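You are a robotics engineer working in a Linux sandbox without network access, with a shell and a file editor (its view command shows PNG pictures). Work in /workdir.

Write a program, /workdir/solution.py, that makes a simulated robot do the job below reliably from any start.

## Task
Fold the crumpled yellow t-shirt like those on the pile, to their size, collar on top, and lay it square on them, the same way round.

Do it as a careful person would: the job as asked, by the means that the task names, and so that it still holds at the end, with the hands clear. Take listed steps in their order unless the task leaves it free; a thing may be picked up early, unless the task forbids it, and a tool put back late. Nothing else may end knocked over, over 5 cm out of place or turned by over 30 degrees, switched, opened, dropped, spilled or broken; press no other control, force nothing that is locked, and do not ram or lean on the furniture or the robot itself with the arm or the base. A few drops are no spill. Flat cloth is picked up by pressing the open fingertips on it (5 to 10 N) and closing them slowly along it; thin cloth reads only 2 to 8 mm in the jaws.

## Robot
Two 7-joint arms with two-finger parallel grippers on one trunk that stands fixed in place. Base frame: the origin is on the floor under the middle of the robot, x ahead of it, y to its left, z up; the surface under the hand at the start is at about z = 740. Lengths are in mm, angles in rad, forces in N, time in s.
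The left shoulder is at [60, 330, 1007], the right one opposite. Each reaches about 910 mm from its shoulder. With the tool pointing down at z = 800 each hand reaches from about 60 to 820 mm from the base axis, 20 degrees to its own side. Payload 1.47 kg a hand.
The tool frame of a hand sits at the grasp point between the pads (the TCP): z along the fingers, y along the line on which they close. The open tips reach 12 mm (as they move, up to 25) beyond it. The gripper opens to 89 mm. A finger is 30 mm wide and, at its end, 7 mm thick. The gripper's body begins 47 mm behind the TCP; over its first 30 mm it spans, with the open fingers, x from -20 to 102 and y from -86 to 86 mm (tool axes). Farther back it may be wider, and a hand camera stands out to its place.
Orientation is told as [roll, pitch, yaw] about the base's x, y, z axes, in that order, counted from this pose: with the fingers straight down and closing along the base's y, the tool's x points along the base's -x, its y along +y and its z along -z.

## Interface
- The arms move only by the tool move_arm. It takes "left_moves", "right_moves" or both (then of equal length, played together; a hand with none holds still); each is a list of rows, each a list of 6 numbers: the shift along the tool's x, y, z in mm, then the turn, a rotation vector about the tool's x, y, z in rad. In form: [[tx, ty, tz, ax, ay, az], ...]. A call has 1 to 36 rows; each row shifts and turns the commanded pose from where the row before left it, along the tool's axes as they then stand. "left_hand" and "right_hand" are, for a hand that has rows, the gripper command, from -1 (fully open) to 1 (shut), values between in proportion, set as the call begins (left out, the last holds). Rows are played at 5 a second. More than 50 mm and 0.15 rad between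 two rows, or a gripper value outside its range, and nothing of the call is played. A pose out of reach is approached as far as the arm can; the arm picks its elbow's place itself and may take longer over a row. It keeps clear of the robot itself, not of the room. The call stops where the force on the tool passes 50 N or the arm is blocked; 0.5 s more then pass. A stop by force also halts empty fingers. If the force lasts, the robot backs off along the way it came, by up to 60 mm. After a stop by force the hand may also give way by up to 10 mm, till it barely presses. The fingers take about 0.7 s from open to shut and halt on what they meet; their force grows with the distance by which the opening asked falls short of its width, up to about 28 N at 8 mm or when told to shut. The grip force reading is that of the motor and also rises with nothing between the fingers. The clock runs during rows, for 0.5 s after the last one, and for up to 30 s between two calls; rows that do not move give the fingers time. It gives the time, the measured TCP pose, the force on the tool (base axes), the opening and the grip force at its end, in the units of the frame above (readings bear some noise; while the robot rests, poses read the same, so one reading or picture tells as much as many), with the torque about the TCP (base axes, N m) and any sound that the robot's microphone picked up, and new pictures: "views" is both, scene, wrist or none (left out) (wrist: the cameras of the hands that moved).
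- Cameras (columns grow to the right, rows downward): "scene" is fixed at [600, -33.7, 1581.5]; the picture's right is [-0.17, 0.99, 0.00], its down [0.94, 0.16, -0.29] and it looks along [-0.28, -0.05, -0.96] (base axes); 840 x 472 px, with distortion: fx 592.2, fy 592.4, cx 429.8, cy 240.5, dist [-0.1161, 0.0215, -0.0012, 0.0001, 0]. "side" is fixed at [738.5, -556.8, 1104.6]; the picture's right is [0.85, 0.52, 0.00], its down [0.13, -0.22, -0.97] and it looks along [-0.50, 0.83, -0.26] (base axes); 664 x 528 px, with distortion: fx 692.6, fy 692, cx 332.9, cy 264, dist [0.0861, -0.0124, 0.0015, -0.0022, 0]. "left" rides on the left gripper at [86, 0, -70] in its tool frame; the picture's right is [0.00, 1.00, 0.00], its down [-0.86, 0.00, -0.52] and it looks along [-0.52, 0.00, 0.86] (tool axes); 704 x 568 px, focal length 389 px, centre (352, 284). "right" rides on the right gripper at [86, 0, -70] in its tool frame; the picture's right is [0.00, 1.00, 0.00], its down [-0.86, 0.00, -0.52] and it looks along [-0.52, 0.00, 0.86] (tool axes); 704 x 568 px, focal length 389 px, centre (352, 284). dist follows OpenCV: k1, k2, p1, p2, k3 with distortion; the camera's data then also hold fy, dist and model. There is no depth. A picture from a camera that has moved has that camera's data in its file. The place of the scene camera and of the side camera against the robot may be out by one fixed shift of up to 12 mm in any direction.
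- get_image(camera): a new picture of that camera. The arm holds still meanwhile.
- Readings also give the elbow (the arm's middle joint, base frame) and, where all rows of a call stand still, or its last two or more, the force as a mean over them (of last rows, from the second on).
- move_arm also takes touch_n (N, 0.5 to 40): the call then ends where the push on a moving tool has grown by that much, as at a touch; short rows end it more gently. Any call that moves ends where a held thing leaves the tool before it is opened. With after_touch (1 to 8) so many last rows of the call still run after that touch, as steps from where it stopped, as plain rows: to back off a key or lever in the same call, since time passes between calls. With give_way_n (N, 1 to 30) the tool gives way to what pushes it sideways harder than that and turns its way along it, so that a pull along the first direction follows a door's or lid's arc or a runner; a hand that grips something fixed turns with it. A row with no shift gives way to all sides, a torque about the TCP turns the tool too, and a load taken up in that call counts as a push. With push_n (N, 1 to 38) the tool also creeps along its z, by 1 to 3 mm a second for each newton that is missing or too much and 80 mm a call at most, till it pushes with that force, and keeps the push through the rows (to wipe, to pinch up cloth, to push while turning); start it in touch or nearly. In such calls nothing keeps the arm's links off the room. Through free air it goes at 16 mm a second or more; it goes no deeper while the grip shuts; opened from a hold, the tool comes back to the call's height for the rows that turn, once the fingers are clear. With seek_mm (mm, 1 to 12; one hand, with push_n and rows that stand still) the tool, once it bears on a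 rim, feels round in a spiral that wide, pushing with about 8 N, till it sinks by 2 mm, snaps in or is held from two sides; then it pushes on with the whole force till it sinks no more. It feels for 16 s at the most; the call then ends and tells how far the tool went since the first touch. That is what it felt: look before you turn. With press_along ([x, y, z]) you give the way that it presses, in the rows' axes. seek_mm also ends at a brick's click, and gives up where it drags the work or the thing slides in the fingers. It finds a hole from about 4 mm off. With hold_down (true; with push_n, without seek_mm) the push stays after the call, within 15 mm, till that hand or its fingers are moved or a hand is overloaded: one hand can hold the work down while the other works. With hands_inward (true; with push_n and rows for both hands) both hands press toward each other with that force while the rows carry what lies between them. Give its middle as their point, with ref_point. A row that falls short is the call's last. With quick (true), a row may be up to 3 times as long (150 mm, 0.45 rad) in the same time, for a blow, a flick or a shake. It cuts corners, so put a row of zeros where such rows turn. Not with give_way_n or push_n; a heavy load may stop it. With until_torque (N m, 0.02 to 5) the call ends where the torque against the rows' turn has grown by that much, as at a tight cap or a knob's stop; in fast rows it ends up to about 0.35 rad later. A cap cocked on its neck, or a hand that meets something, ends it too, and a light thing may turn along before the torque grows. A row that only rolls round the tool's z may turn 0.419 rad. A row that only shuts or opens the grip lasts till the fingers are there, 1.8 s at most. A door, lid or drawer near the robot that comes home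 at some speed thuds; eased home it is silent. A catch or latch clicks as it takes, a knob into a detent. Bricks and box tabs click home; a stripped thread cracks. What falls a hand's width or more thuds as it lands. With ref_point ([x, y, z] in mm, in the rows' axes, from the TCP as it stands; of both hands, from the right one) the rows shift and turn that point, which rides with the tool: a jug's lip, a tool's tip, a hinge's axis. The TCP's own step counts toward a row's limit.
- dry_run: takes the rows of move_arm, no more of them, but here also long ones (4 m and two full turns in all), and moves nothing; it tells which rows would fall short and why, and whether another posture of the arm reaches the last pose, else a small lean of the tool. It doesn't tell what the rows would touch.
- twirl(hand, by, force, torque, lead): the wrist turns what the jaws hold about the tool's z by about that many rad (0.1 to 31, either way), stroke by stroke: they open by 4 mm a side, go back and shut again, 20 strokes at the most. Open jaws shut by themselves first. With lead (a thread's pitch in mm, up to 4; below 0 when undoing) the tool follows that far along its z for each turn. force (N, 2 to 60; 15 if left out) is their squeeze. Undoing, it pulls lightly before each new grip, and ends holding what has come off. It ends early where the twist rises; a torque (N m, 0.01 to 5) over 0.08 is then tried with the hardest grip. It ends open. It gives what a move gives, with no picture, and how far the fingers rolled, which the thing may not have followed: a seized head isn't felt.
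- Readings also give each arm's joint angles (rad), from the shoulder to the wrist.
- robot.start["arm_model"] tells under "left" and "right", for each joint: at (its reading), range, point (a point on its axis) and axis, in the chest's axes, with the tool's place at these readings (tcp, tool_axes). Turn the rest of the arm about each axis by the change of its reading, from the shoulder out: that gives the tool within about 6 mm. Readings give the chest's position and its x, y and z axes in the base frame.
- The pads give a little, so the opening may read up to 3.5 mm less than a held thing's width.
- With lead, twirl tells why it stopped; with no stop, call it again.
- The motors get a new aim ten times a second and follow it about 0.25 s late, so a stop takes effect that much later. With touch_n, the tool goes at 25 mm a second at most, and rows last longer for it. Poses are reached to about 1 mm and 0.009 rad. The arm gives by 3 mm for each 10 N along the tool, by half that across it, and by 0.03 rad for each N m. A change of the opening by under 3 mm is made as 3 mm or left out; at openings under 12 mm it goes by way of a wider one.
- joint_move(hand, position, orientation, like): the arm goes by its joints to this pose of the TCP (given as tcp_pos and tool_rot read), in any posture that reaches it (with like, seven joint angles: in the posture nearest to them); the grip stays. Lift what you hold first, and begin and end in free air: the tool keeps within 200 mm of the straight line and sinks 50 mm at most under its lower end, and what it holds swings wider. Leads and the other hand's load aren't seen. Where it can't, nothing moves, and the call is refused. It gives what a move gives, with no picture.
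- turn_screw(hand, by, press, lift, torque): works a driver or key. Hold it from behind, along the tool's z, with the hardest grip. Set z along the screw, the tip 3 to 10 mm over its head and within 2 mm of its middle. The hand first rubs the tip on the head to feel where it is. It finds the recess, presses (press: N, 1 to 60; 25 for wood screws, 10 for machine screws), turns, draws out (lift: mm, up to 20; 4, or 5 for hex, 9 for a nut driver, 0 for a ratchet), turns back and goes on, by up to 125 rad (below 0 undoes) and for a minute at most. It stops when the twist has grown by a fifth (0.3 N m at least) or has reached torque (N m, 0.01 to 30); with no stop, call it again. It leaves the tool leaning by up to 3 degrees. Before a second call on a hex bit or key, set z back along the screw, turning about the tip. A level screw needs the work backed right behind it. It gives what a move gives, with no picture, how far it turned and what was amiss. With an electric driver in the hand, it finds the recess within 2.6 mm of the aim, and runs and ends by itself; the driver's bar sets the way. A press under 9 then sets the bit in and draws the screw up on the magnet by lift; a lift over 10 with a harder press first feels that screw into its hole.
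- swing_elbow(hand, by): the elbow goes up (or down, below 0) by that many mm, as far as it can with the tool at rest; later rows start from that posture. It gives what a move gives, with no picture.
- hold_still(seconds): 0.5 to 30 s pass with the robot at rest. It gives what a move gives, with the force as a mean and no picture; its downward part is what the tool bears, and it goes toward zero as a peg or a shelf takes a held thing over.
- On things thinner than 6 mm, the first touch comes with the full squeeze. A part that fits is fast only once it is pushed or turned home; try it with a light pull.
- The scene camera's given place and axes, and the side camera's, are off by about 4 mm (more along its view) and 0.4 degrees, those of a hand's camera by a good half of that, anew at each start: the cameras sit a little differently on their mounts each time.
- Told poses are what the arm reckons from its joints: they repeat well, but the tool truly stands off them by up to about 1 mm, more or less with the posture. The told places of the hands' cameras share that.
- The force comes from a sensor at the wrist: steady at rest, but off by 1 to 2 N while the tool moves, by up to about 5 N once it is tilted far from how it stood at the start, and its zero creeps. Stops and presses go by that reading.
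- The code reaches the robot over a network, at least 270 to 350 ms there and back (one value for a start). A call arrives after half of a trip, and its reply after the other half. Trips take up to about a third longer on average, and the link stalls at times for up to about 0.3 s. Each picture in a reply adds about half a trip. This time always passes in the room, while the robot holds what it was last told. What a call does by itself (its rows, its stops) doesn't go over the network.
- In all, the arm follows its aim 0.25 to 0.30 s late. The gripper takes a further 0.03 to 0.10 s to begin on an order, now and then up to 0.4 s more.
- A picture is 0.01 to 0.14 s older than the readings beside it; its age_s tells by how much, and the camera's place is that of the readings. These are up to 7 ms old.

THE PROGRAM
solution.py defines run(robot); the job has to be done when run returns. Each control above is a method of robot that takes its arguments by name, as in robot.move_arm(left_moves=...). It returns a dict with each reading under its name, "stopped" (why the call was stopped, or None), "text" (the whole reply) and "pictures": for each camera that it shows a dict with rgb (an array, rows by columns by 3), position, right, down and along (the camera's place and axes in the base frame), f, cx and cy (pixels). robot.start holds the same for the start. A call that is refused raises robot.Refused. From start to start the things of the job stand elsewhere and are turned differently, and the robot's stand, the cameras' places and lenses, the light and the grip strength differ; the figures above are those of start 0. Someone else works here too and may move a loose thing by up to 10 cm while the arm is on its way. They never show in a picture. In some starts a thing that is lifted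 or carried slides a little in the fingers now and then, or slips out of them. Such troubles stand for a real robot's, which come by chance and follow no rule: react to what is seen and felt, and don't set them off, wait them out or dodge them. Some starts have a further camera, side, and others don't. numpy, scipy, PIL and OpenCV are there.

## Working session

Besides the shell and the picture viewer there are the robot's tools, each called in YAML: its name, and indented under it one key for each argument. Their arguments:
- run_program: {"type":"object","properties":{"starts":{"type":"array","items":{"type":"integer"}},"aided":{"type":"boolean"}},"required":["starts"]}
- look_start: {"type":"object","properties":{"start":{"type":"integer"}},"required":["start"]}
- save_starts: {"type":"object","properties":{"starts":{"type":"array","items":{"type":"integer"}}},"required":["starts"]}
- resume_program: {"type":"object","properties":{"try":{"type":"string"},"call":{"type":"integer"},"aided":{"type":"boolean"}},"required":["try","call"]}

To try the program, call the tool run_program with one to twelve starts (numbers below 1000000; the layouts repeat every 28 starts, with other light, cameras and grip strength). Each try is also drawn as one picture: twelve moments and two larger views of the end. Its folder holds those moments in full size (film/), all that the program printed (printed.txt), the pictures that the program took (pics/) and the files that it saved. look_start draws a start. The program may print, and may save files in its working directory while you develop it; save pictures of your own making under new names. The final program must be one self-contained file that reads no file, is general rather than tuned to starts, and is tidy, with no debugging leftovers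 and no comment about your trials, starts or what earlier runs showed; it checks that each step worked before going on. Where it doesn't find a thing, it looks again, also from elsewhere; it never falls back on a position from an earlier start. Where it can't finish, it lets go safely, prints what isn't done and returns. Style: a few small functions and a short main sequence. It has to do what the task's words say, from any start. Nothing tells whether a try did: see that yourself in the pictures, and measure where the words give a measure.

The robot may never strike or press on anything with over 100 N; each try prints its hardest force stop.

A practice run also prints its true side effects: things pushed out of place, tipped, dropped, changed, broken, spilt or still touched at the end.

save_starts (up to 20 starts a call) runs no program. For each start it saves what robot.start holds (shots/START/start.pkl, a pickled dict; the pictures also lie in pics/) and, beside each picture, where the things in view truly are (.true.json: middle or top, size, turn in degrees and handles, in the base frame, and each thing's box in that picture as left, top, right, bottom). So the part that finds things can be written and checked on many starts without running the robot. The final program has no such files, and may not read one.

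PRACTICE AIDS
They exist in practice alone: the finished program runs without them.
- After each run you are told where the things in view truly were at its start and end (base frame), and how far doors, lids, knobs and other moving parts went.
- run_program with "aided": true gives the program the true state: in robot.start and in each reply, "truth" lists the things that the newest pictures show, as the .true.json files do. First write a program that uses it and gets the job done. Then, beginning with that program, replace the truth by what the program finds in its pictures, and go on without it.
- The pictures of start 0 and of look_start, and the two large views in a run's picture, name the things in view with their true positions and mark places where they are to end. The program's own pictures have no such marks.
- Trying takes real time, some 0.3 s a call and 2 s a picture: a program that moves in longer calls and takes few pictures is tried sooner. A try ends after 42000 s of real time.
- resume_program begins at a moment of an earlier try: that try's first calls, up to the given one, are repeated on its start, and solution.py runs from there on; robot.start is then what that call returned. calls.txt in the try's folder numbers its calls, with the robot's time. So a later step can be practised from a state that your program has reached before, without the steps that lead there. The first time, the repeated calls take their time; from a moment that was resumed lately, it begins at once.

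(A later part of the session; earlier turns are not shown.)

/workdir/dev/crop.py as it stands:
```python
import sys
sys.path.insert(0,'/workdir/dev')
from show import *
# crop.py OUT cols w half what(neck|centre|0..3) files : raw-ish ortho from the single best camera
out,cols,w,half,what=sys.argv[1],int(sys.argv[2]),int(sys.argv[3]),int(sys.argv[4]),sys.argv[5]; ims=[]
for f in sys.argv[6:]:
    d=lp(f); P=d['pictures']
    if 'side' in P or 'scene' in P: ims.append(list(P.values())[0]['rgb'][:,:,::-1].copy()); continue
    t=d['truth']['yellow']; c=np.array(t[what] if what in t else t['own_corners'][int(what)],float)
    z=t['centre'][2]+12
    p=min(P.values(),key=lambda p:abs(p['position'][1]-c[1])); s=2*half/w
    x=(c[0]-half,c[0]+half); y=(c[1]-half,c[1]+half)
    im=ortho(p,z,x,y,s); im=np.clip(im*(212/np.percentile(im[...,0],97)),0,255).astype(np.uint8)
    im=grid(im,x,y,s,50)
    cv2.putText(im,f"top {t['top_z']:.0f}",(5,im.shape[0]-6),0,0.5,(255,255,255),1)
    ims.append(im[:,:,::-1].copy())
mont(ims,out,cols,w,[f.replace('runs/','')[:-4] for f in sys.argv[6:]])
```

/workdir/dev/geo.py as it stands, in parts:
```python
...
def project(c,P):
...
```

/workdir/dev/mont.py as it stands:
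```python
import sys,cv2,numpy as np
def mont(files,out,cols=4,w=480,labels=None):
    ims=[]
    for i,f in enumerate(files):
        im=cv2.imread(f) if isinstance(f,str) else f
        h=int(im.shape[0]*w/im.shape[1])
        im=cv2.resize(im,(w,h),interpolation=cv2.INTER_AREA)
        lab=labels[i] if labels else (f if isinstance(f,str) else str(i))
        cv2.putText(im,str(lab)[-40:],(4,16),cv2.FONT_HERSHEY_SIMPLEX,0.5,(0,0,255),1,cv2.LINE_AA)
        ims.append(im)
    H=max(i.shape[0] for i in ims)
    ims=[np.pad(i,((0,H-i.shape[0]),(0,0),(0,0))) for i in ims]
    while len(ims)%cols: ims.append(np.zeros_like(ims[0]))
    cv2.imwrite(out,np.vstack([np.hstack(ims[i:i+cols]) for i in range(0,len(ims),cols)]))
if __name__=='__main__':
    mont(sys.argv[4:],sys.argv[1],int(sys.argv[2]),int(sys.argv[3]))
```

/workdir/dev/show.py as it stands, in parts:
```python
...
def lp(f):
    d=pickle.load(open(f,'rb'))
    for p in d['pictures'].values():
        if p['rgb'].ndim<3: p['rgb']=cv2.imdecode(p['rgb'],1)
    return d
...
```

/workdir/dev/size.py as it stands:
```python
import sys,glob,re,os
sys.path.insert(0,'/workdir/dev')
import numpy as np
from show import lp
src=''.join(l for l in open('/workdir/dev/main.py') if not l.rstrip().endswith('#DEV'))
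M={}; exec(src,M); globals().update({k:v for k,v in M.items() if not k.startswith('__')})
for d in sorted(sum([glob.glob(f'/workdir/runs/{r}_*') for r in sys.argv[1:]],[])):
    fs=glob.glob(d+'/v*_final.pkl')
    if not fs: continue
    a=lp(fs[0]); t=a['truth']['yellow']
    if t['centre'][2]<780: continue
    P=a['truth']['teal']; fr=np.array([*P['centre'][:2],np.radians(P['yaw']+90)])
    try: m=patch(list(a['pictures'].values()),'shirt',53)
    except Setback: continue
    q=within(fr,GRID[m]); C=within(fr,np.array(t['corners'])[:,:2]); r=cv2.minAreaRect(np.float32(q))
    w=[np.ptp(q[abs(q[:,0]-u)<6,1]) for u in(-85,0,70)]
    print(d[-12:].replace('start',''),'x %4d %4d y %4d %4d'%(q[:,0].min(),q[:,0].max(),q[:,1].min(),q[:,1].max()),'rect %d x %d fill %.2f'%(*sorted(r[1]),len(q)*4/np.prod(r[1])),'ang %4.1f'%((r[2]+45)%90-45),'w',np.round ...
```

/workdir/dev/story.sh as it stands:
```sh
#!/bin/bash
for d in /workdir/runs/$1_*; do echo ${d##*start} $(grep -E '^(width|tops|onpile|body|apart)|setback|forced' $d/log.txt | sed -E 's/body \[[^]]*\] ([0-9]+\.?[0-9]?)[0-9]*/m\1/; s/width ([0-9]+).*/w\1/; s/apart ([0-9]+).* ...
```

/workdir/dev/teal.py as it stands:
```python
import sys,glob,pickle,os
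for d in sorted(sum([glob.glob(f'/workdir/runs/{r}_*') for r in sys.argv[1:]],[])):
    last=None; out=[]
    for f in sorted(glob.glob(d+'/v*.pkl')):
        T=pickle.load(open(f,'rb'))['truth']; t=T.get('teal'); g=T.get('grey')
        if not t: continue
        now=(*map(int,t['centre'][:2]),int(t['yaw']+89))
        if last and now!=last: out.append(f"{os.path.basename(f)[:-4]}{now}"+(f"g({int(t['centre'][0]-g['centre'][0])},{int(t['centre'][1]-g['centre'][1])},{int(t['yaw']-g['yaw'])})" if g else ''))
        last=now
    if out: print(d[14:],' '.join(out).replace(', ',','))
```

run_program:
  starts: [486,494,477,478,481,484,485,488,490,492,497,498]
  aided: true

```text
start 486: the program crashed; ended at 330 s after 141 calls; force stops 0; side effects: none; picture: runs/034_start486/film.png
truly, at the start (base frame, mm): yellow t-shirt middle [554.0, -242.0, 766.0], its own corners (two of the hem, then the upper outer ends) [[500.0, -267.0, 746.0], [524.0, -219.0, 742.0], [566.0, -275.0, 741.0], [545.0, -96.0, 747.0]], the middle of its top edge [592.0, -201.0, 742.0], 20% lying open; folded teal t-shirt middle [491.0, -638.0, 771.0], turned -89.0 degrees; folded grey t-shirt middle [489.0, -646.0, 750.0], turned -91.0 degrees
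truly, at the end (base frame, mm): yellow t-shirt middle [493.0, -643.0, 798.0], its own corners (two of the hem, then the upper outer ends) [[591.0, -562.0, 784.0], [597.0, -685.0, 788.0], [529.0, -691.0, 799.0], [540.0, -606.0, 795.0]], the middle of its top edge [605.0, -631.0, 783.0], 27% lying open
Traceback (most recent call last):
  File "solution.py", line 820, in run
    if not GHOST: return job(p)
                         ~~~^^^
  File "solution.py", line 816, in job
    def job(robot): _run(robot)
                    ~~~~^^^^^^^
  File "solution.py", line 760, in run
    if not setback: extra(arms, room)  #DEV
                    ~~~~~^^^^^^^^^^^^
  File "solution.py", line 836, in extra
    room.find_pile(room.pile[:2])
    ~~~~~~~~~~~~~~^^^^^^^^^^^^^^^
  File "solution.py", line 427, in find_pile
    self.pile = self.search(find_pile, target, hands=["right"], apart=0)
                ~~~~~~~~~~~^^^^^^^^^^^^^^^^^^^^^^^^^^^^^^^^^^^^^^^^^^^^^
  File "solution.py", line 421, in search
    raise failure
  File "solution.py", line 417, in search
    return find(self.arms.look(np.add(target, (0, shift)), **view))
  File "solution.py", line 389, in find_pile
    middle, size, angle = cv2.minAreaRect(GRID[patch(pictures, "pile", PILE_HEIGHT - 6)])
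                                               ~~~~~^^^^^^^^^^^^^^^^^^^^^^^^^^^^^^^^^^^
  File "solution.py", line 320, in patch
    raise Setback(f"the {kind} isn't to be seen")
<run_path>.Setback: the pile isn't to be seen

start 494: the program crashed; ended at 326 s after 134 calls; force stops 0; side effects: none; picture: runs/034_start494/film.png
truly, at the start (base frame, mm): yellow t-shirt middle [572.0, -162.0, 766.0], its own corners (two of the hem, then the upper outer ends) [[512.0, -165.0, 746.0], [553.0, -130.0, 742.0], [569.0, -197.0, 741.0], [621.0, -24.0, 747.0]], the middle of its top edge [623.0, -140.0, 742.0], 20% lying open; folded teal t-shirt middle [491.0, -638.0, 771.0], turned -89.0 degrees; folded grey t-shirt middle [489.0, -646.0, 750.0], turned -91.0 degrees
truly, at the end (base frame, mm): yellow t-shirt middle [485.0, -645.0, 797.0], its own corners (two of the hem, then the upper outer ends) [[586.0, -593.0, 797.0], [594.0, -689.0, 787.0], [524.0, -651.0, 794.0], [522.0, -621.0, 795.0]], the middle of its top edge [602.0, -653.0, 783.0], 26% lying open
Traceback (most recent call last):
  File "solution.py", line 820, in run
    if not GHOST: return job(p)
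                         ~~~^^^
  File "solution.py", line 816, in job
    def job(robot): _run(robot)
                    ~~~~^^^^^^^
  File "solution.py", line 760, in run
    if not setback: extra(arms, room)  #DEV
                    ~~~~~^^^^^^^^^^^^
  File "solution.py", line 836, in extra
    room.find_pile(room.pile[:2])
    ~~~~~~~~~~~~~~^^^^^^^^^^^^^^^
  File "solution.py", line 427, in find_pile
    self.pile = self.search(find_pile, target, hands=["right"], apart=0)
                ~~~~~~~~~~~^^^^^^^^^^^^^^^^^^^^^^^^^^^^^^^^^^^^^^^^^^^^^
  File "solution.py", line 421, in search
    raise failure
  File "solution.py", line 417, in search
    return find(self.arms.look(np.add(target, (0, shift)), **view))
  File "solution.py", line 389, in find_pile
    middle, size, angle = cv2.minAreaRect(GRID[patch(pictures, "pile", PILE_HEIGHT - 6)])
                                               ~~~~~^^^^^^^^^^^^^^^^^^^^^^^^^^^^^^^^^^^
  File "solution.py", line 320, in patch
    raise Setback(f"the {kind} isn't to be seen")
<run_path>.Setback: the pile isn't to be seen

start 477: the program crashed; ended at 290 s after 126 calls; force stops 0; side effects: none; picture: runs/034_start477/film.png
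truly, at the start (base frame, mm): yellow t-shirt middle [471.0, 67.0, 766.0], its own corners (two of the hem, then the upper outer ends) [[419.0, 37.0, 746.0], [439.0, 87.0, 742.0], [485.0, 35.0, 741.0], [450.0, 211.0, 747.0]], the middle of its top edge [506.0, 110.0, 742.0], 20% lying open; folded teal t-shirt middle [491.0, -338.0, 771.0], turned -89.0 degrees; folded grey t-shirt middle [489.0, -346.0, 750.0], turned -91.0 degrees
truly, at the end (base frame, mm): yellow t-shirt middle [488.0, -336.0, 800.0], its own corners (two of the hem, then the upper outer ends) [[563.0, -295.0, 783.0], [586.0, -379.0, 793.0], [541.0, -333.0, 797.0], [540.0, -307.0, 798.0]], the middle of its top edge [608.0, -348.0, 783.0], 27% lying open
Traceback (most recent call last):
  File "solution.py", line 820, in run
    if not GHOST: return job(p)
                         ~~~^^^
  File "solution.py", line 816, in job
    def job(robot): _run(robot)
                    ~~~~^^^^^^^
  File "solution.py", line 760, in run
    if not setback: extra(arms, room)  #DEV
                    ~~~~~^^^^^^^^^^^^
  File "solution.py", line 836, in extra
    room.find_pile(room.pile[:2])
    ~~~~~~~~~~~~~~^^^^^^^^^^^^^^^
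  File "solution.py", line 427, in find_pile
    self.pile = self.search(find_pile, target, hands=["right"], apart=0)
                ~~~~~~~~~~~^^^^^^^^^^^^^^^^^^^^^^^^^^^^^^^^^^^^^^^^^^^^^
  File "solution.py", line 421, in search
    raise failure
  File "solution.py", line 417, in search
    return find(self.arms.look(np.add(target, (0, shift)), **view))
  File "solution.py", line 389, in find_pile
    middle, size, angle = cv2.minAreaRect(GRID[patch(pictures, "pile", PILE_HEIGHT - 6)])
                                               ~~~~~^^^^^^^^^^^^^^^^^^^^^^^^^^^^^^^^^^^
  File "solution.py", line 320, in patch
    raise Setback(f"the {kind} isn't to be seen")
<run_path>.Setback: the pile isn't to be seen

start 478: the program crashed; ended at 287 s after 125 calls; force stops 0; side effects: none; picture: runs/034_start478/film.png
truly, at the start (base frame, mm): yellow t-shirt middle [632.0, 142.0, 766.0], its own corners (two of the hem, then the upper outer ends) [[574.0, 125.0, 746.0], [606.0, 169.0, 742.0], [637.0, 107.0, 741.0], [648.0, 287.0, 747.0]], the middle of its top edge [676.0, 175.0, 742.0], 21% lying open; folded teal t-shirt middle [541.0, -338.0, 771.0], turned -89.0 degrees; folded grey t-shirt middle [539.0, -346.0, 750.0], turned -91.0 degrees
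truly, at the end (base frame, mm): yellow t-shirt middle [529.0, -337.0, 799.0], its own corners (two of the hem, then the upper outer ends) [[623.0, -312.0, 790.0], [635.0, -373.0, 788.0], [579.0, -367.0, 798.0], [563.0, -319.0, 795.0]], the middle of its top edge [646.0, -341.0, 783.0], 26% lying open
Traceback (most recent call last):
  File "solution.py", line 820, in run
    if not GHOST: return job(p)
                         ~~~^^^
  File "solution.py", line 816, in job
    def job(robot): _run(robot)
                    ~~~~^^^^^^^
  File "solution.py", line 760, in run
    if not setback: extra(arms, room)  #DEV
                    ~~~~~^^^^^^^^^^^^
  File "solution.py", line 836, in extra
    room.find_pile(room.pile[:2])
    ~~~~~~~~~~~~~~^^^^^^^^^^^^^^^
  File "solution.py", line 427, in find_pile
    self.pile = self.search(find_pile, target, hands=["right"], apart=0)
                ~~~~~~~~~~~^^^^^^^^^^^^^^^^^^^^^^^^^^^^^^^^^^^^^^^^^^^^^
  File "solution.py", line 421, in search
    raise failure
  File "solution.py", line 417, in search
    return find(self.arms.look(np.add(target, (0, shift)), **view))
  File "solution.py", line 389, in find_pile
    middle, size, angle = cv2.minAreaRect(GRID[patch(pictures, "pile", PILE_HEIGHT - 6)])
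                                               ~~~~~^^^^^^^^^^^^^^^^^^^^^^^^^^^^^^^^^^^
  File "solution.py", line 320, in patch
    raise Setback(f"the {kind} isn't to be seen")
<run_path>.Setback: the pile isn't to be seen

start 481: the program crashed; ended at 267 s after 120 calls; force stops 0; side effects: none; picture: runs/034_start481/film.png
truly, at the start (base frame, mm): yellow t-shirt middle [496.0, 166.0, 766.0], its own corners (two of the hem, then the upper outer ends) [[440.0, 145.0, 746.0], [469.0, 191.0, 742.0], [505.0, 132.0, 741.0], [501.0, 312.0, 747.0]], the middle of its top edge [538.0, 202.0, 742.0], 20% lying open; folded teal t-shirt middle [491.0, -338.0, 771.0], turned -89.0 degrees; folded grey t-shirt middle [489.0, -346.0, 750.0], turned -91.0 degrees
truly, at the end (base frame, mm): yellow t-shirt middle [478.0, -331.0, 800.0], its own corners (two of the hem, then the upper outer ends) [[556.0, -295.0, 787.0], [589.0, -396.0, 785.0], [533.0, -327.0, 797.0], [526.0, -306.0, 799.0]], the middle of its top edge [592.0, -347.0, 783.0], 27% lying open
Traceback (most recent call last):
  File "solution.py", line 820, in run
    if not GHOST: return job(p)
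                         ~~~^^^
  File "solution.py", line 816, in job
    def job(robot): _run(robot)
                    ~~~~^^^^^^^
  File "solution.py", line 760, in run
    if not setback: extra(arms, room)  #DEV
                    ~~~~~^^^^^^^^^^^^
  File "solution.py", line 836, in extra
    room.find_pile(room.pile[:2])
    ~~~~~~~~~~~~~~^^^^^^^^^^^^^^^
  File "solution.py", line 427, in find_pile
    self.pile = self.search(find_pile, target, hands=["right"], apart=0)
                ~~~~~~~~~~~^^^^^^^^^^^^^^^^^^^^^^^^^^^^^^^^^^^^^^^^^^^^^
  File "solution.py", line 421, in search
    raise failure
  File "solution.py", line 417, in search
    return find(self.arms.look(np.add(target, (0, shift)), **view))
  File "solution.py", line 389, in find_pile
    middle, size, angle = cv2.minAreaRect(GRID[patch(pictures, "pile", PILE_HEIGHT - 6)])
                                               ~~~~~^^^^^^^^^^^^^^^^^^^^^^^^^^^^^^^^^^^
  File "solution.py", line 320, in patch
    raise Setback(f"the {kind} isn't to be seen")
<run_path>.Setback: the pile isn't to be seen

start 484: the program crashed; ended at 316 s after 141 calls; force stops 0; side effects: none; picture: runs/034_start484/film.png
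truly, at the start (base frame, mm): yellow t-shirt middle [483.0, -25.0, 766.0], its own corners (two of the hem, then the upper outer ends) [[427.0, -44.0, 746.0], [456.0, 1.0, 742.0], [491.0, -59.0, 741.0], [492.0, 121.0, 747.0]], the middle of its top edge [526.0, 10.0, 742.0], 20% lying open; folded teal t-shirt middle [491.0, -438.0, 771.0], turned -89.0 degrees
truly, at the end (base frame, mm): yellow t-shirt middle [488.0, -440.0, 797.0], its own corners (two of the hem, then the upper outer ends) [[588.0, -387.0, 786.0], [602.0, -488.0, 790.0], [539.0, -413.0, 796.0], [518.0, -471.0, 803.0]], the middle of its top edge [598.0, -438.0, 784.0], 26% lying open
Traceback (most recent call last):
  File "solution.py", line 820, in run
    if not GHOST: return job(p)
                         ~~~^^^
  File "solution.py", line 816, in job
    def job(robot): _run(robot)
                    ~~~~^^^^^^^
  File "solution.py", line 760, in run
    if not setback: extra(arms, room)  #DEV
                    ~~~~~^^^^^^^^^^^^
  File "solution.py", line 836, in extra
    room.find_pile(room.pile[:2])
    ~~~~~~~~~~~~~~^^^^^^^^^^^^^^^
  File "solution.py", line 427, in find_pile
    self.pile = self.search(find_pile, target, hands=["right"], apart=0)
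                ~~~~~~~~~~~^^^^^^^^^^^^^^^^^^^^^^^^^^^^^^^^^^^^^^^^^^^^^
  File "solution.py", line 421, in search
    raise failure
  File "solution.py", line 417, in search
    return find(self.arms.look(np.add(target, (0, shift)), **view))
  File "solution.py", line 389, in find_pile
    middle, size, angle = cv2.minAreaRect(GRID[patch(pictures, "pile", PILE_HEIGHT - 6)])
                                               ~~~~~^^^^^^^^^^^^^^^^^^^^^^^^^^^^^^^^^^^
  File "solution.py", line 320, in patch
    raise Setback(f"the {kind} isn't to be seen")
<run_path>.Setback: the pile isn't to be seen

start 485: the program crashed; ended at 337 s after 146 calls; force stops 0; side effects: none; picture: runs/034_start485/film.png
truly, at the start (base frame, mm): yellow t-shirt middle [428.0, -56.0, 766.0], its own corners (two of the hem, then the upper outer ends) [[374.0, -81.0, 746.0], [398.0, -33.0, 742.0], [439.0, -89.0, 741.0], [420.0, 90.0, 747.0]], the middle of its top edge [466.0, -16.0, 742.0], 20% lying open; folded teal t-shirt middle [441.0, -488.0, 771.0], turned -89.0 degrees; folded grey t-shirt middle [439.0, -496.0, 750.0], turned -91.0 degrees
truly, at the end (base frame, mm): yellow t-shirt middle [431.0, -493.0, 797.0], its own corners (two of the hem, then the upper outer ends) [[543.0, -448.0, 789.0], [538.0, -545.0, 786.0], [461.0, -463.0, 811.0], [477.0, -485.0, 791.0]], the middle of its top edge [543.0, -495.0, 784.0], 27% lying open
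Traceback (most recent call last):
  File "solution.py", line 820, in run
    if not GHOST: return job(p)
                         ~~~^^^
  File "solution.py", line 816, in job
    def job(robot): _run(robot)
                    ~~~~^^^^^^^
  File "solution.py", line 760, in run
    if not setback: extra(arms, room)  #DEV
                    ~~~~~^^^^^^^^^^^^
  File "solution.py", line 836, in extra
    room.find_pile(room.pile[:2])
    ~~~~~~~~~~~~~~^^^^^^^^^^^^^^^
  File "solution.py", line 427, in find_pile
    self.pile = self.search(find_pile, target, hands=["right"], apart=0)
                ~~~~~~~~~~~^^^^^^^^^^^^^^^^^^^^^^^^^^^^^^^^^^^^^^^^^^^^^
  File "solution.py", line 421, in search
    raise failure
  File "solution.py", line 417, in search
    return find(self.arms.look(np.add(target, (0, shift)), **view))
  File "solution.py", line 389, in find_pile
    middle, size, angle = cv2.minAreaRect(GRID[patch(pictures, "pile", PILE_HEIGHT - 6)])
                                               ~~~~~^^^^^^^^^^^^^^^^^^^^^^^^^^^^^^^^^^^
  File "solution.py", line 320, in patch
    raise Setback(f"the {kind} isn't to be seen")
<run_path>.Setback: the pile isn't to be seen

start 488: the program crashed; ended at 280 s after 119 calls; force stops 0; side effects: none; picture: runs/034_start488/film.png
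truly, at the start (base frame, mm): yellow t-shirt middle [484.0, 50.0, 766.0], its own corners (two of the hem, then the upper outer ends) [[433.0, 19.0, 746.0], [452.0, 69.0, 742.0], [499.0, 18.0, 741.0], [461.0, 194.0, 747.0]], the middle of its top edge [518.0, 94.0, 742.0], 20% lying open; folded teal t-shirt middle [441.0, -338.0, 771.0], turned -89.0 degrees; folded grey t-shirt middle [439.0, -346.0, 750.0], turned -91.0 degrees
truly, at the end (base frame, mm): yellow t-shirt middle [428.0, -334.0, 797.0], its own corners (two of the hem, then the upper outer ends) [[527.0, -267.0, 784.0], [528.0, -368.0, 799.0], [476.0, -336.0, 793.0], [441.0, -336.0, 797.0]], the middle of its top edge [543.0, -334.0, 786.0], 27% lying open
Traceback (most recent call last):
  File "solution.py", line 820, in run
    if not GHOST: return job(p)
                         ~~~^^^
  File "solution.py", line 816, in job
    def job(robot): _run(robot)
                    ~~~~^^^^^^^
  File "solution.py", line 760, in run
    if not setback: extra(arms, room)  #DEV
                    ~~~~~^^^^^^^^^^^^
  File "solution.py", line 836, in extra
    room.find_pile(room.pile[:2])
    ~~~~~~~~~~~~~~^^^^^^^^^^^^^^^
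  File "solution.py", line 427, in find_pile
    self.pile = self.search(find_pile, target, hands=["right"], apart=0)
                ~~~~~~~~~~~^^^^^^^^^^^^^^^^^^^^^^^^^^^^^^^^^^^^^^^^^^^^^
  File "solution.py", line 421, in search
    raise failure
  File "solution.py", line 417, in search
    return find(self.arms.look(np.add(target, (0, shift)), **view))
  File "solution.py", line 389, in find_pile
    middle, size, angle = cv2.minAreaRect(GRID[patch(pictures, "pile", PILE_HEIGHT - 6)])
                                               ~~~~~^^^^^^^^^^^^^^^^^^^^^^^^^^^^^^^^^^^
  File "solution.py", line 320, in patch
    raise Setback(f"the {kind} isn't to be seen")
<run_path>.Setback: the pile isn't to be seen

start 490: the program crashed; ended at 285 s after 125 calls; force stops 0; side effects: none; picture: runs/034_start490/film.png
truly, at the start (base frame, mm): yellow t-shirt middle [471.0, 208.0, 766.0], its own corners (two of the hem, then the upper outer ends) [[423.0, 174.0, 746.0], [438.0, 225.0, 742.0], [488.0, 178.0, 741.0], [438.0, 350.0, 747.0]], the middle of its top edge [502.0, 255.0, 742.0], 21% lying open; folded teal t-shirt middle [491.0, -238.0, 771.0], turned -89.0 degrees; folded grey t-shirt middle [489.0, -246.0, 750.0], turned -91.0 degrees
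truly, at the end (base frame, mm): yellow t-shirt middle [480.0, -237.0, 799.0], its own corners (two of the hem, then the upper outer ends) [[563.0, -217.0, 790.0], [578.0, -275.0, 786.0], [508.0, -287.0, 802.0], [515.0, -251.0, 791.0]], the middle of its top edge [594.0, -258.0, 783.0], 26% lying open
Traceback (most recent call last):
  File "solution.py", line 820, in run
    if not GHOST: return job(p)
                         ~~~^^^
  File "solution.py", line 816, in job
    def job(robot): _run(robot)
                    ~~~~^^^^^^^
  File "solution.py", line 760, in run
    if not setback: extra(arms, room)  #DEV
                    ~~~~~^^^^^^^^^^^^
  File "solution.py", line 836, in extra
    room.find_pile(room.pile[:2])
    ~~~~~~~~~~~~~~^^^^^^^^^^^^^^^
  File "solution.py", line 427, in find_pile
    self.pile = self.search(find_pile, target, hands=["right"], apart=0)
                ~~~~~~~~~~~^^^^^^^^^^^^^^^^^^^^^^^^^^^^^^^^^^^^^^^^^^^^^
  File "solution.py", line 421, in search
    raise failure
  File "solution.py", line 417, in search
    return find(self.arms.look(np.add(target, (0, shift)), **view))
  File "solution.py", line 389, in find_pile
    middle, size, angle = cv2.minAreaRect(GRID[patch(pictures, "pile", PILE_HEIGHT - 6)])
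                                               ~~~~~^^^^^^^^^^^^^^^^^^^^^^^^^^^^^^^^^^^
  File "solution.py", line 320, in patch
    raise Setback(f"the {kind} isn't to be seen")
<run_path>.Setback: the pile isn't to be seen

start 492: the program crashed; ended at 328 s after 144 calls; force stops 0; side effects: none; picture: runs/034_start492/film.png
truly, at the start (base frame, mm): yellow t-shirt middle [561.0, 4.0, 766.0], its own corners (two of the hem, then the upper outer ends) [[502.0, -1.0, 746.0], [541.0, 35.0, 742.0], [560.0, -31.0, 741.0], [604.0, 144.0, 747.0]], the middle of its top edge [611.0, 28.0, 742.0], 20% lying open; folded teal t-shirt middle [541.0, -388.0, 771.0], turned -89.0 degrees; folded grey t-shirt middle [539.0, -396.0, 750.0], turned -91.0 degrees
truly, at the end (base frame, mm): yellow t-shirt middle [551.0, -381.0, 798.0], its own corners (two of the hem, then the upper outer ends) [[628.0, -356.0, 791.0], [631.0, -414.0, 789.0], [603.0, -379.0, 795.0], [610.0, -359.0, 807.0]], the middle of its top edge [674.0, -388.0, 774.0], 27% lying open
Traceback (most recent call last):
  File "solution.py", line 820, in run
    if not GHOST: return job(p)
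                         ~~~^^^
  File "solution.py", line 816, in job
    def job(robot): _run(robot)
                    ~~~~^^^^^^^
  File "solution.py", line 760, in run
    if not setback: extra(arms, room)  #DEV
                    ~~~~~^^^^^^^^^^^^
  File "solution.py", line 836, in extra
    room.find_pile(room.pile[:2])
    ~~~~~~~~~~~~~~^^^^^^^^^^^^^^^
  File "solution.py", line 427, in find_pile
    self.pile = self.search(find_pile, target, hands=["right"], apart=0)
                ~~~~~~~~~~~^^^^^^^^^^^^^^^^^^^^^^^^^^^^^^^^^^^^^^^^^^^^^
  File "solution.py", line 421, in search
    raise failure
  File "solution.py", line 417, in search
    return find(self.arms.look(np.add(target, (0, shift)), **view))
  File "solution.py", line 389, in find_pile
    middle, size, angle = cv2.minAreaRect(GRID[patch(pictures, "pile", PILE_HEIGHT - 6)])
                                               ~~~~~^^^^^^^^^^^^^^^^^^^^^^^^^^^^^^^^^^^
  File "solution.py", line 320, in patch
    raise Setback(f"the {kind} isn't to be seen")
<run_path>.Setback: the pile isn't to be seen

start 497: the program crashed; ended at 312 s after 131 calls; force stops 0; side effects: none; picture: runs/034_start497/film.png
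truly, at the start (base frame, mm): yellow t-shirt middle [472.0, 316.0, 766.0], its own corners (two of the hem, then the upper outer ends) [[420.0, 286.0, 746.0], [440.0, 336.0, 742.0], [486.0, 284.0, 741.0], [452.0, 460.0, 747.0]], the middle of its top edge [507.0, 359.0, 742.0], 20% lying open; folded teal t-shirt middle [441.0, -188.0, 771.0], turned -89.0 degrees; folded grey t-shirt middle [439.0, -196.0, 750.0], turned -91.0 degrees
truly, at the end (base frame, mm): yellow t-shirt middle [442.0, -186.0, 798.0], its own corners (two of the hem, then the upper outer ends) [[524.0, -139.0, 786.0], [518.0, -229.0, 789.0], [487.0, -176.0, 809.0], [469.0, -206.0, 789.0]], the middle of its top edge [568.0, -184.0, 774.0], 27% lying open
Traceback (most recent call last):
  File "solution.py", line 820, in run
    if not GHOST: return job(p)
                         ~~~^^^
  File "solution.py", line 816, in job
    def job(robot): _run(robot)
                    ~~~~^^^^^^^
  File "solution.py", line 760, in run
    if not setback: extra(arms, room)  #DEV
                    ~~~~~^^^^^^^^^^^^
  File "solution.py", line 836, in extra
    room.find_pile(room.pile[:2])
    ~~~~~~~~~~~~~~^^^^^^^^^^^^^^^
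  File "solution.py", line 427, in find_pile
    self.pile = self.search(find_pile, target, hands=["right"], apart=0)
                ~~~~~~~~~~~^^^^^^^^^^^^^^^^^^^^^^^^^^^^^^^^^^^^^^^^^^^^^
  File "solution.py", line 421, in search
    raise failure
  File "solution.py", line 417, in search
    return find(self.arms.look(np.add(target, (0, shift)), **view))
  File "solution.py", line 389, in find_pile
    middle, size, angle = cv2.minAreaRect(GRID[patch(pictures, "pile", PILE_HEIGHT - 6)])
                                               ~~~~~^^^^^^^^^^^^^^^^^^^^^^^^^^^^^^^^^^^
  File "solution.py", line 320, in patch
    raise Setback(f"the {kind} isn't to be seen")
<run_path>.Setback: the pile isn't to be seen

start 498: the program crashed; ended at 280 s after 117 calls; force stops 0; side effects: none; picture: runs/034_start498/film.png
truly, at the start (base frame, mm): yellow t-shirt middle [410.0, 160.0, 766.0], its own corners (two of the hem, then the upper outer ends) [[350.0, 157.0, 746.0], [391.0, 192.0, 742.0], [408.0, 125.0, 741.0], [458.0, 298.0, 747.0]], the middle of its top edge [461.0, 182.0, 742.0], 20% lying open; folded teal t-shirt middle [441.0, -288.0, 771.0], turned -89.0 degrees; folded grey t-shirt middle [439.0, -296.0, 750.0], turned -91.0 degrees
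truly, at the end (base frame, mm): yellow t-shirt middle [434.0, -283.0, 798.0], its own corners (two of the hem, then the upper outer ends) [[539.0, -238.0, 786.0], [517.0, -344.0, 785.0], [474.0, -297.0, 803.0], [467.0, -306.0, 786.0]], the middle of its top edge [559.0, -275.0, 782.0], 27% lying open
Traceback (most recent call last):
  File "solution.py", line 820, in run
    if not GHOST: return job(p)
                         ~~~^^^
  File "solution.py", line 816, in job
    def job(robot): _run(robot)
                    ~~~~^^^^^^^
  File "solution.py", line 760, in run
    if not setback: extra(arms, room)  #DEV
                    ~~~~~^^^^^^^^^^^^
  File "solution.py", line 836, in extra
    room.find_pile(room.pile[:2])
    ~~~~~~~~~~~~~~^^^^^^^^^^^^^^^
  File "solution.py", line 427, in find_pile
    self.pile = self.search(find_pile, target, hands=["right"], apart=0)
                ~~~~~~~~~~~^^^^^^^^^^^^^^^^^^^^^^^^^^^^^^^^^^^^^^^^^^^^^
  File "solution.py", line 421, in search
    raise failure
  File "solution.py", line 417, in search
    return find(self.arms.look(np.add(target, (0, shift)), **view))
  File "solution.py", line 389, in find_pile
    middle, size, angle = cv2.minAreaRect(GRID[patch(pictures, "pile", PILE_HEIGHT - 6)])
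                                               ~~~~~^^^^^^^^^^^^^^^^^^^^^^^^^^^^^^^^^^^
  File "solution.py", line 320, in patch
    raise Setback(f"the {kind} isn't to be seen")
<run_path>.Setback: the pile isn't to be seen
```

```bash
cd /workdir; dev/story.sh 034; python3 dev/size.py 034 | sed 's/corners.*neck/neck/'; python3 dev/teal.py 034 | cut -c1-200; python3 dev/crop.py /tmp/f.png 4 380 170 centre runs/034_*/v*_final.pkl
```

```text
477 w519 m3.7 m2.7 tops [30,7,-13,1,-13,6,27] -2 223 m2.8 m1.5 m1.4 onpile [-4,3,2,-1] [5,6,7,4]
478 w510 m4 m4.1 tops [24,5,-14,5,-15,7,31] -2 233 m3.7 m1.8 m2.1 onpile [0,-1,-5,-6] [1,6,7,2]
481 w520 m4.8 m3.1 tops [26,0,-15,0,-13,5,28] -3 217 m3.2 m1.4 m1.6 onpile [4,6,-8,4] [3,9,7,4]
484 w524 m2.9 m2.5 tops [26,3,-8,2,-13,10,33] 1 260 m3 m1.3 m1.9 onpile [-2,2,-8,-4] [1,6,5,2]
485 w532 m3.5 m3.7 tops [36,6,-11,4,-9,11,33] 1 259 m3.8 m1.4 m1.4 onpile [5,5,-10,-1] [2,8,8,2]
486 w526 m3.5 m1.9 tops [29,7,-10,8,-5,9,59] 23 210 m1.9 m3 m3.1 onpile [3,1,-2,-0] [3,4,8,2]
488 w520 m3.3 m2.7 tops [41,12,-8,6,-6,13,34] 5 260 m3 m1.8 m1.9 onpile [2,-3,-8,7] [1,4,9,10]
490 w518 m3.6 m2.6 tops [28,1,-18,1,-19,4,27] -5 219 m2.7 m2 m2.1 onpile [4,-5,-2,-5] [3,4,9,2]
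492 w502 m4.2 m2.4 tops [22,-1,-21,8,-13,4,32] -3 198 m2.7 m1.9 m1.8 onpile [-9,-1,3,-5] [3,6,3,2]
494 w503 m3.4 m2.8 tops [25,0,-13,0,-13,11,28] 1 221 m3.2 m1.8 m1.9 onpile [4,5,-5,-3] [3,6,9,4]
497 w518 m3.9 m2.6 tops [31,7,-10,2,-13,6,34] 0 264 m2.8 m1.7 m1.8 onpile [-7,-4,4,-4] [3,4,2,3]
498 w517 m3.2 m2.3 tops [34,7,-10,0,-9,5,31] 0 261 m2.2 m1.6 m1.6 onpile [0,-7,-2,3] [3,6,3,2]
034_477 x -119  125 y -111  107 rect 217 x 243 fill 0.90 ang -2.1 w [202, 206, 216] neck [117, -12] top 826.0
034_478 x -122  118 y -105  103 rect 206 x 239 fill 0.93 ang -1.0 w [196, 202, 204] neck [105, -5] top 823.0
034_481 x -127  115 y -111  115 rect 223 x 244 fill 0.89 ang -5.2 w [202, 218, 222] neck [101, -11] top 829.0
034_484 x -121  116 y -111  104 rect 212 x 237 fill 0.92 ang -4.0 w [197, 209, 211] neck [101, -6] top 820.0
034_485 x -133  106 y -114  106 rect 219 x 235 fill 0.91 ang -3.0 w [198, 215, 212] neck [97, -10] top 822.0
034_486 x -127  118 y -111  105 rect 217 x 246 fill 0.91 ang  0.2 w [205, 211, 213] neck [102, -1] top 822.0
034_488 x -127  112 y -103  119 rect 223 x 238 fill 0.88 ang  2.6 w [196, 208, 212] neck [102, 2] top 823.0
034_490 x -128  119 y -101  109 rect 204 x 248 fill 0.92 ang -2.3 w [192, 202, 204] neck [103, -22] top 824.0
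034_492 x -112  127 y -105  104 rect 210 x 239 fill 0.92 ang -0.9 w [190, 197, 210] neck [125, -9] top 825.0
034_494 x -126  117 y -119  100 rect 216 x 241 fill 0.92 ang -3.9 w [204, 210, 212] neck [104, -14] top 823.0
034_497 x -112  128 y -103  105 rect 204 x 243 fill 0.95 ang -1.7 w [198, 200, 204] neck [127, 2] top 822.0
034_498 x -121  122 y  -95  116 rect 211 x 242 fill 0.94 ang -1.0 w [196, 204, 210] neck [118, 11] top 821.0
034_start484 v14_slid(492,-354,0)g(2,7,2) v20_slid(497,-439,3)g(-1,-1,2)
034_start485 v14_slid(442,-423,0)g(2,8,2) v20_slid(446,-490,2)g(-1,0,2)
034_start486 v14_slid(492,-364,1)g(2,5,3) v20_slid(503,-639,4)g(-3,-10,0)
034_start492 v14_slid(543,-279,0)g(2,7,3) v20_slid(549,-386,2)g(-1,-2,2)
034_start494 v14_slid(494,-357,4)g(-1,7,3) v20_slid(498,-643,1)g(-4,-18,0)
```

View /tmp/f.png

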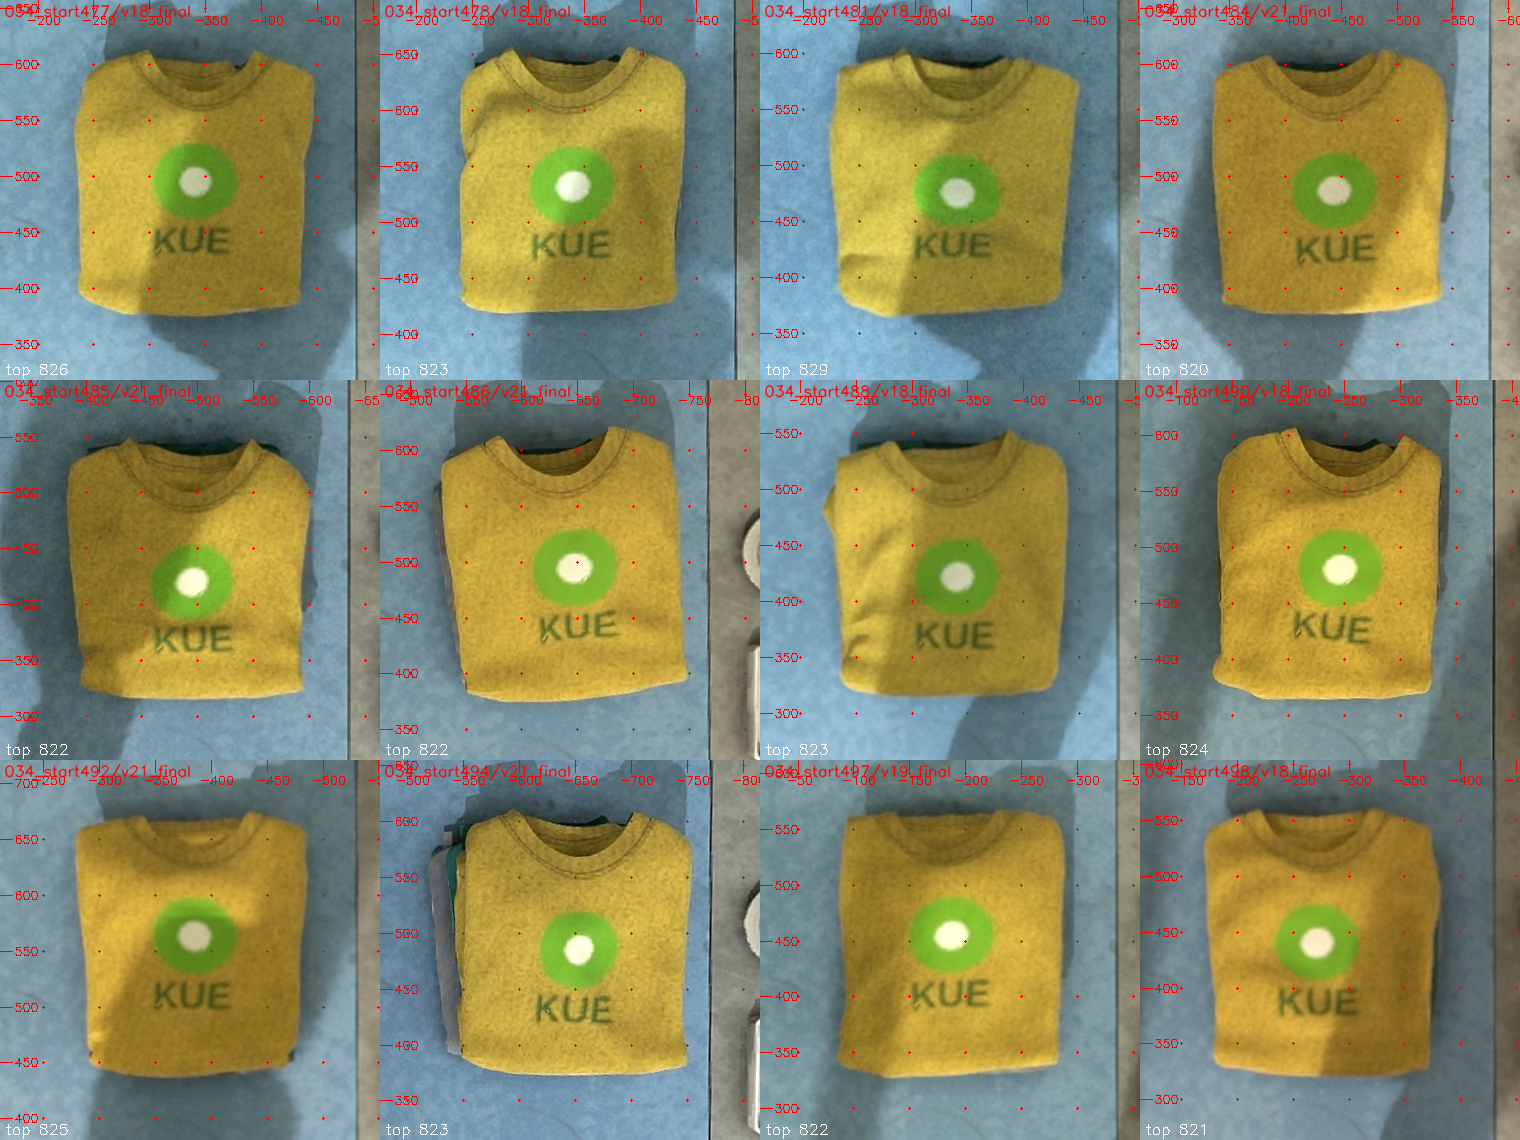

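```bash
cd /workdir; for s in 494 486 492; do grep -E 'slide_pile|^ +!' runs/034_start$s/log.txt | cut -c1-200; echo; done; python3 dev/teal.py 033;  python3 dev/teal.py 030; ls runs/034_start494/*slid* runs/034_start486/*slid*; python3 - <<'E'
import sys; sys.path.insert(0,'/workdir/dev')
from show import *
import glob
ims=[];n=[]
for f in sorted(glob.glob('/workdir/runs/03[34]_*/v20_slid.pkl')):
    d=lp(f); p=d['pictures']['side']; c=np.array(d['truth']['teal']['centre'])
    uv=project(p,c+[0,60,0]); H,W=p['rgb'].shape[:2]
    if 0<uv[0]<W and 0<uv[1]<H and (c-p['position'])@p['along']>0:
        im=cv2.getRectSubPix(p['rgb'],(260,200),(float(uv[0]),float(uv[1])-30)); ims.append(np.clip(im[:,:,::-1]*1.5,0,255).astype(np.uint8)); n.append(f.split('start')[1])
mont(ims,'/tmp/s.png',3,520,n)
E
```

```text
[88] fetch_pile.slide_pile.go t=224.2 | r [490, -813, 875] [1.51, 0.0, 0.0] F[0.3, 0.3, -0.1] o88.8 J[-0.7, 0.7, -0.2, 1.3, 0.1, 1.2, -2.4]
[89] fetch_pile.slide_pile t=225.8 | r [490, -813, 735] [1.51, 0.0, 0.0] F[0.2, 0.3, -0.5] o88.8 J[-0.7, 0.9, -0.2, 1.4, 0.2, 0.9, -2.4]
[90] fetch_pile.slide_pile t=231.6 | r [493, -480, 741] [1.51, -0.0, 0.0] F[-1.2, -4.0, 8.9] o89.2 J[-0.2, 0.3, -0.1, 2.3, 0.1, 0.5, -1.9]
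[92] fetch_pile.slide_pile t=233.9 | r [490, -523, 735] [1.51, 0.0, 0.0] F[0.0, 0.3, -0.2] o88.8 J[-0.3, 0.4, -0.1, 2.2, 0.1, 0.5, -2.0]
[93] fetch_pile.slide_pile t=236.0 | r [489, -522, 789] [1.51, 0.0, -0.0] F[0.3, 0.2, -0.3] o88.8 J[-0.3, 0.2, -0.2, 2.2, 0.1, 0.7, -2.0]
[94] fetch_pile.slide_pile t=237.4 | r [490, -523, 875] [1.51, 0.0, 0.0] F[-0.2, 0.0, -0.1] o88.8 J[-0.2, 0.1, -0.2, 2.1, 0.0, 0.9, -1.9]
[117] return_pile.slide_pile.go t=296.1 | r [493, -204, 879] [-1.46, 0.5, 0.0] F[0.4, 1.0, -0.2] o88.8 J[-1.4, -1.1, 1.5, 2.0, 0.7, 1.3, 1.4]
[118] return_pile.slide_pile.go.unwind t=299.1 | r [492, -204, 879] [-1.46, 0.5, -0.0] F[0.4, 0.7, -0.6] o88.8 J[0.3, 0.2, 0.2, 2.1, -0.5, 1.2, 2.3]
[119] return_pile.slide_pile.go t=300.2 | r [493, -204, 879] [-1.46, 0.5, 0.0] F[0.5, 1.1, -0.2] o88.8 J[0.3, 0.2, 0.2, 2.1, -0.5, 1.2, 2.3]
[120] return_pile.slide_pile t=301.7 | r [493, -204, 739] [-1.46, 0.5, 0.0] F[0.4, 1.1, -0.2] o88.8 J[0.4, 0.4, 0.1, 2.1, -0.7, 0.9, 2.5]
[121] return_pile.slide_pile t=307.4 | r [497, -537, 745] [-1.46, 0.5, 0.01] F[0.4, 7.6, 12.9] o91.6 J[-0.1, 0.3, -0.2, 2.3, -1.0, 0.4, 2.0]
[123] return_pile.slide_pile t=309.6 | r [489, -500, 735] [-1.47, 0.5, -0.0] F[0.1, 1.8, 2.6] o89.7 J[-0.0, 0.3, -0.2, 2.4, -1.0, 0.5, 2.1]
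      ! stopped in row 1 (right hand): the held thing left the tool; the commanded pose is now the measured one
[124] return_pile.slide_pile t=311.1 | r [493, -494, 799] [-1.46, 0.5, 0.0] F[0.3, 0.7, -0.3] o88.8 J[-0.0, 0.2, -0.2, 2.4, -0.8, 0.6, 2.0]
[125] return_pile.slide_pile t=313.2 | r [493, -494, 879] [-1.46, 0.5, 0.0] F[0.0, 0.7, -0.4] o88.8 J[-0.0, -0.0, -0.2, 2.3, -0.7, 0.8, 1.8]
      ! search the pile isn't to be seen
      ! search the pile isn't to be seen
      ! search the pile isn't to be seen

[95] fetch_pile.slide_pile.go t=227.5 | r [489, -811, 875] [1.51, 0.0, 0.0] F[-0.5, 0.3, 0.2] o88.7 J[-0.7, 0.7, -0.2, 1.3, 0.1, 1.2, -2.4]
[96] fetch_pile.slide_pile t=229.1 | r [489, -811, 735] [1.51, 0.0, 0.0] F[-0.5, 0.2, -0.3] o88.7 J[-0.7, 0.9, -0.2, 1.4, 0.1, 0.9, -2.4]
[97] fetch_pile.slide_pile t=234.8 | r [489, -486, 735] [1.51, 0.0, 0.0] F[-0.7, -1.5, 2.9] o89.7 J[-0.3, 0.3, -0.1, 2.3, 0.0, 0.5, -1.9]
[99] fetch_pile.slide_pile t=237.2 | r [489, -531, 735] [1.51, 0.0, 0.0] F[-0.6, 0.2, 0.0] o88.7 J[-0.3, 0.4, -0.1, 2.2, 0.1, 0.5, -2.0]
[100] fetch_pile.slide_pile t=239.2 | r [489, -531, 795] [1.51, 0.0, 0.0] F[-0.2, 0.4, 0.0] o88.7 J[-0.3, 0.2, -0.1, 2.2, 0.0, 0.7, -2.0]
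[101] fetch_pile.slide_pile t=240.5 | r [489, -531, 875] [1.51, 0.0, 0.0] F[-0.3, 0.1, -0.4] o88.7 J[-0.3, 0.1, -0.1, 2.1, 0.0, 0.9, -2.0]
[124] return_pile.slide_pile.go t=299.8 | r [491, -208, 879] [-1.46, 0.5, 0.0] F[-0.8, 0.4, 0.0] o88.7 J[-1.4, -1.1, 1.5, 2.1, 0.7, 1.3, 1.3]
[125] return_pile.slide_pile.go.unwind t=302.7 | r [492, -208, 879] [-1.46, 0.5, 0.0] F[-0.6, -0.1, 0.6] o88.7 J[0.3, 0.2, 0.2, 2.1, -0.5, 1.2, 2.3]
[126] return_pile.slide_pile.go t=303.8 | r [491, -208, 879] [-1.46, 0.5, 0.0] F[-0.6, -0.2, 0.3] o88.7 J[0.3, 0.2, 0.2, 2.1, -0.5, 1.2, 2.3]
[127] return_pile.slide_pile t=305.4 | r [491, -208, 739] [-1.46, 0.5, 0.0] F[-1.2, 0.0, -0.2] o88.7 J[0.4, 0.4, 0.1, 2.1, -0.7, 0.9, 2.5]
[128] return_pile.slide_pile t=311.0 | r [491, -533, 739] [-1.46, 0.5, 0.0] F[-0.3, 4.5, 8.2] o90.4 J[-0.1, 0.3, -0.2, 2.3, -1.0, 0.5, 2.1]
[130] return_pile.slide_pile t=312.8 | r [489, -488, 738] [-1.46, 0.5, -0.0] F[-0.7, 0.0, -0.3] o88.7 J[0.0, 0.3, -0.2, 2.4, -1.0, 0.5, 2.1]
      ! stopped in row 1 (right hand): the held thing left the tool; the commanded pose is now the measured one
[131] return_pile.slide_pile t=314.1 | r [491, -488, 799] [-1.46, 0.5, 0.0] F[-0.5, -0.1, 0.1] o88.7 J[-0.0, 0.2, -0.2, 2.4, -0.8, 0.6, 2.0]
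[132] return_pile.slide_pile t=315.4 | r [491, -488, 879] [-1.46, 0.5, 0.0] F[-0.9, -0.1, 0.0] o88.7 J[0.0, -0.0, -0.2, 2.3, -0.7, 0.8, 1.8]
      ! search the pile isn't to be seen
      ! search the pile isn't to be seen
      ! search the pile isn't to be seen

[93] fetch_pile.slide_pile.go t=222.5 | r [541, -562, 875] [1.51, 0.0, 0.0] F[-0.1, -0.4, 0.0] o88.8 J[-0.7, 0.3, 0.3, 1.9, -0.1, 1.0, -1.9]
[94] fetch_pile.slide_pile t=224.1 | r [541, -562, 735] [1.51, 0.0, 0.0] F[0.1, -0.1, 0.0] o88.8 J[-0.7, 0.5, 0.3, 2.0, -0.2, 0.7, -1.8]
[95] fetch_pile.slide_pile t=227.3 | r [541, -403, 735] [1.51, 0.0, 0.0] F[0.0, -0.6, 0.3] o88.8 J[-0.5, 0.4, 0.3, 2.2, -0.3, 0.6, -1.5]
[97] fetch_pile.slide_pile t=229.7 | r [541, -448, 735] [1.51, 0.0, 0.0] F[-0.2, -0.4, 0.1] o88.8 J[-0.5, 0.5, 0.3, 2.1, -0.2, 0.6, -1.6]
[98] fetch_pile.slide_pile t=231.0 | r [541, -448, 795] [1.51, 0.0, 0.0] F[-0.3, -0.1, 0.1] o88.8 J[-0.6, 0.3, 0.3, 2.1, -0.2, 0.7, -1.6]
[99] fetch_pile.slide_pile t=233.1 | r [541, -448, 875] [1.51, 0.0, 0.0] F[-0.3, -0.4, 0.5] o88.8 J[-0.6, 0.2, 0.4, 2.1, -0.1, 0.9, -1.7]
[125] return_pile.slide_pile.go t=294.2 | r [545, -122, 879] [-1.46, 0.5, 0.0] F[-0.1, -0.6, 0.3] o88.8 J[-1.6, -0.9, 1.9, 1.7, 0.4, 1.3, 1.7]
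[126] return_pile.slide_pile.go.unwind t=297.9 | r [545, -122, 879] [-1.46, 0.51, 0.0] F[-0.2, -0.6, 0.3] o88.8 J[0.8, 0.4, -0.2, 1.7, -0.4, 1.3, 2.2]
[127] return_pile.slide_pile.go t=299.0 | r [545, -122, 879] [-1.46, 0.5, 0.0] F[-0.5, -0.7, 0.3] o88.8 J[0.7, 0.4, -0.2, 1.7, -0.4, 1.3, 2.2]
[128] return_pile.slide_pile t=300.4 | r [545, -122, 739] [-1.46, 0.5, 0.0] F[-0.2, -0.4, 0.8] o88.8 J[0.7, 0.7, -0.2, 1.7, -0.4, 1.0, 2.3]
[129] return_pile.slide_pile t=303.7 | r [545, -281, 739] [-1.46, 0.5, 0.0] F[0.4, 1.9, 4.5] o89.2 J[0.6, 0.5, -0.3, 2.1, -0.5, 0.8, 2.2]
[131] return_pile.slide_pile t=306.0 | r [545, -236, 739] [-1.46, 0.5, 0.0] F[-0.4, -0.8, 0.3] o88.8 J[0.6, 0.5, -0.3, 2.0, -0.5, 0.8, 2.2]
[132] return_pile.slide_pile t=308.1 | r [545, -236, 799] [-1.46, 0.5, 0.0] F[-0.6, -0.7, 0.3] o88.8 J[0.6, 0.4, -0.3, 2.0, -0.5, 0.9, 2.2]
[133] return_pile.slide_pile t=309.4 | r [545, -236, 879] [-1.46, 0.5, 0.0] F[-0.3, -0.8, 0.3] o88.8 J[0.7, 0.3, -0.3, 1.9, -0.4, 1.1, 2.1]
      ! search the pile isn't to be seen
      ! search the pile isn't to be seen
      ! search the pile isn't to be seen

033_start384 v14_slid(492,-369,0)g(2,7,2) v20_slid(498,-481,2)g(-1,-2,1)
033_start448 v14_slid(493,-353,1)g(2,6,3) v20_slid(496,-437,2)g(0,-2,2)
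033_start451 v14_slid(492,-361,0)g(2,7,2) v20_slid(499,-535,2)g(-2,-5,0)
033_start452 v14_slid(545,-278,3)g(-2,8,2) v20_slid(549,-494,1)g(1,1,2)
033_start459 v14_slid(492,-358,0)g(2,7,3) v20_slid(497,-447,2)g(-1,0,2)
033_start461 v14_slid(592,-272,0)g(2,7,2) v20_slid(599,-439,3)g(-3,1,2)
033_start471 v14_slid(594,-272,0)g(2,5,3) v18_on(593,-272,0)g(1,5,3) v20_slid(601,-533,1)g(-4,-12,1)
033_start475 v15_slid(641,-230,1)g(2,8,3) v21_slid(645,-288,2)g(-1,4,2)
030_start339 v15_slid(493,-441,0)g(2,8,3) v21_slid(498,-534,2)g(0,0,2)
030_start362 v13_slid(592,-354,0)g(2,7,3) v19_slid(597,-445,2)g(0,-2,2)
runs/034_start486/v14_slid.pkl
runs/034_start486/v20_slid.pkl
runs/034_start494/v14_slid.pkl
runs/034_start494/v20_slid.pkl
```

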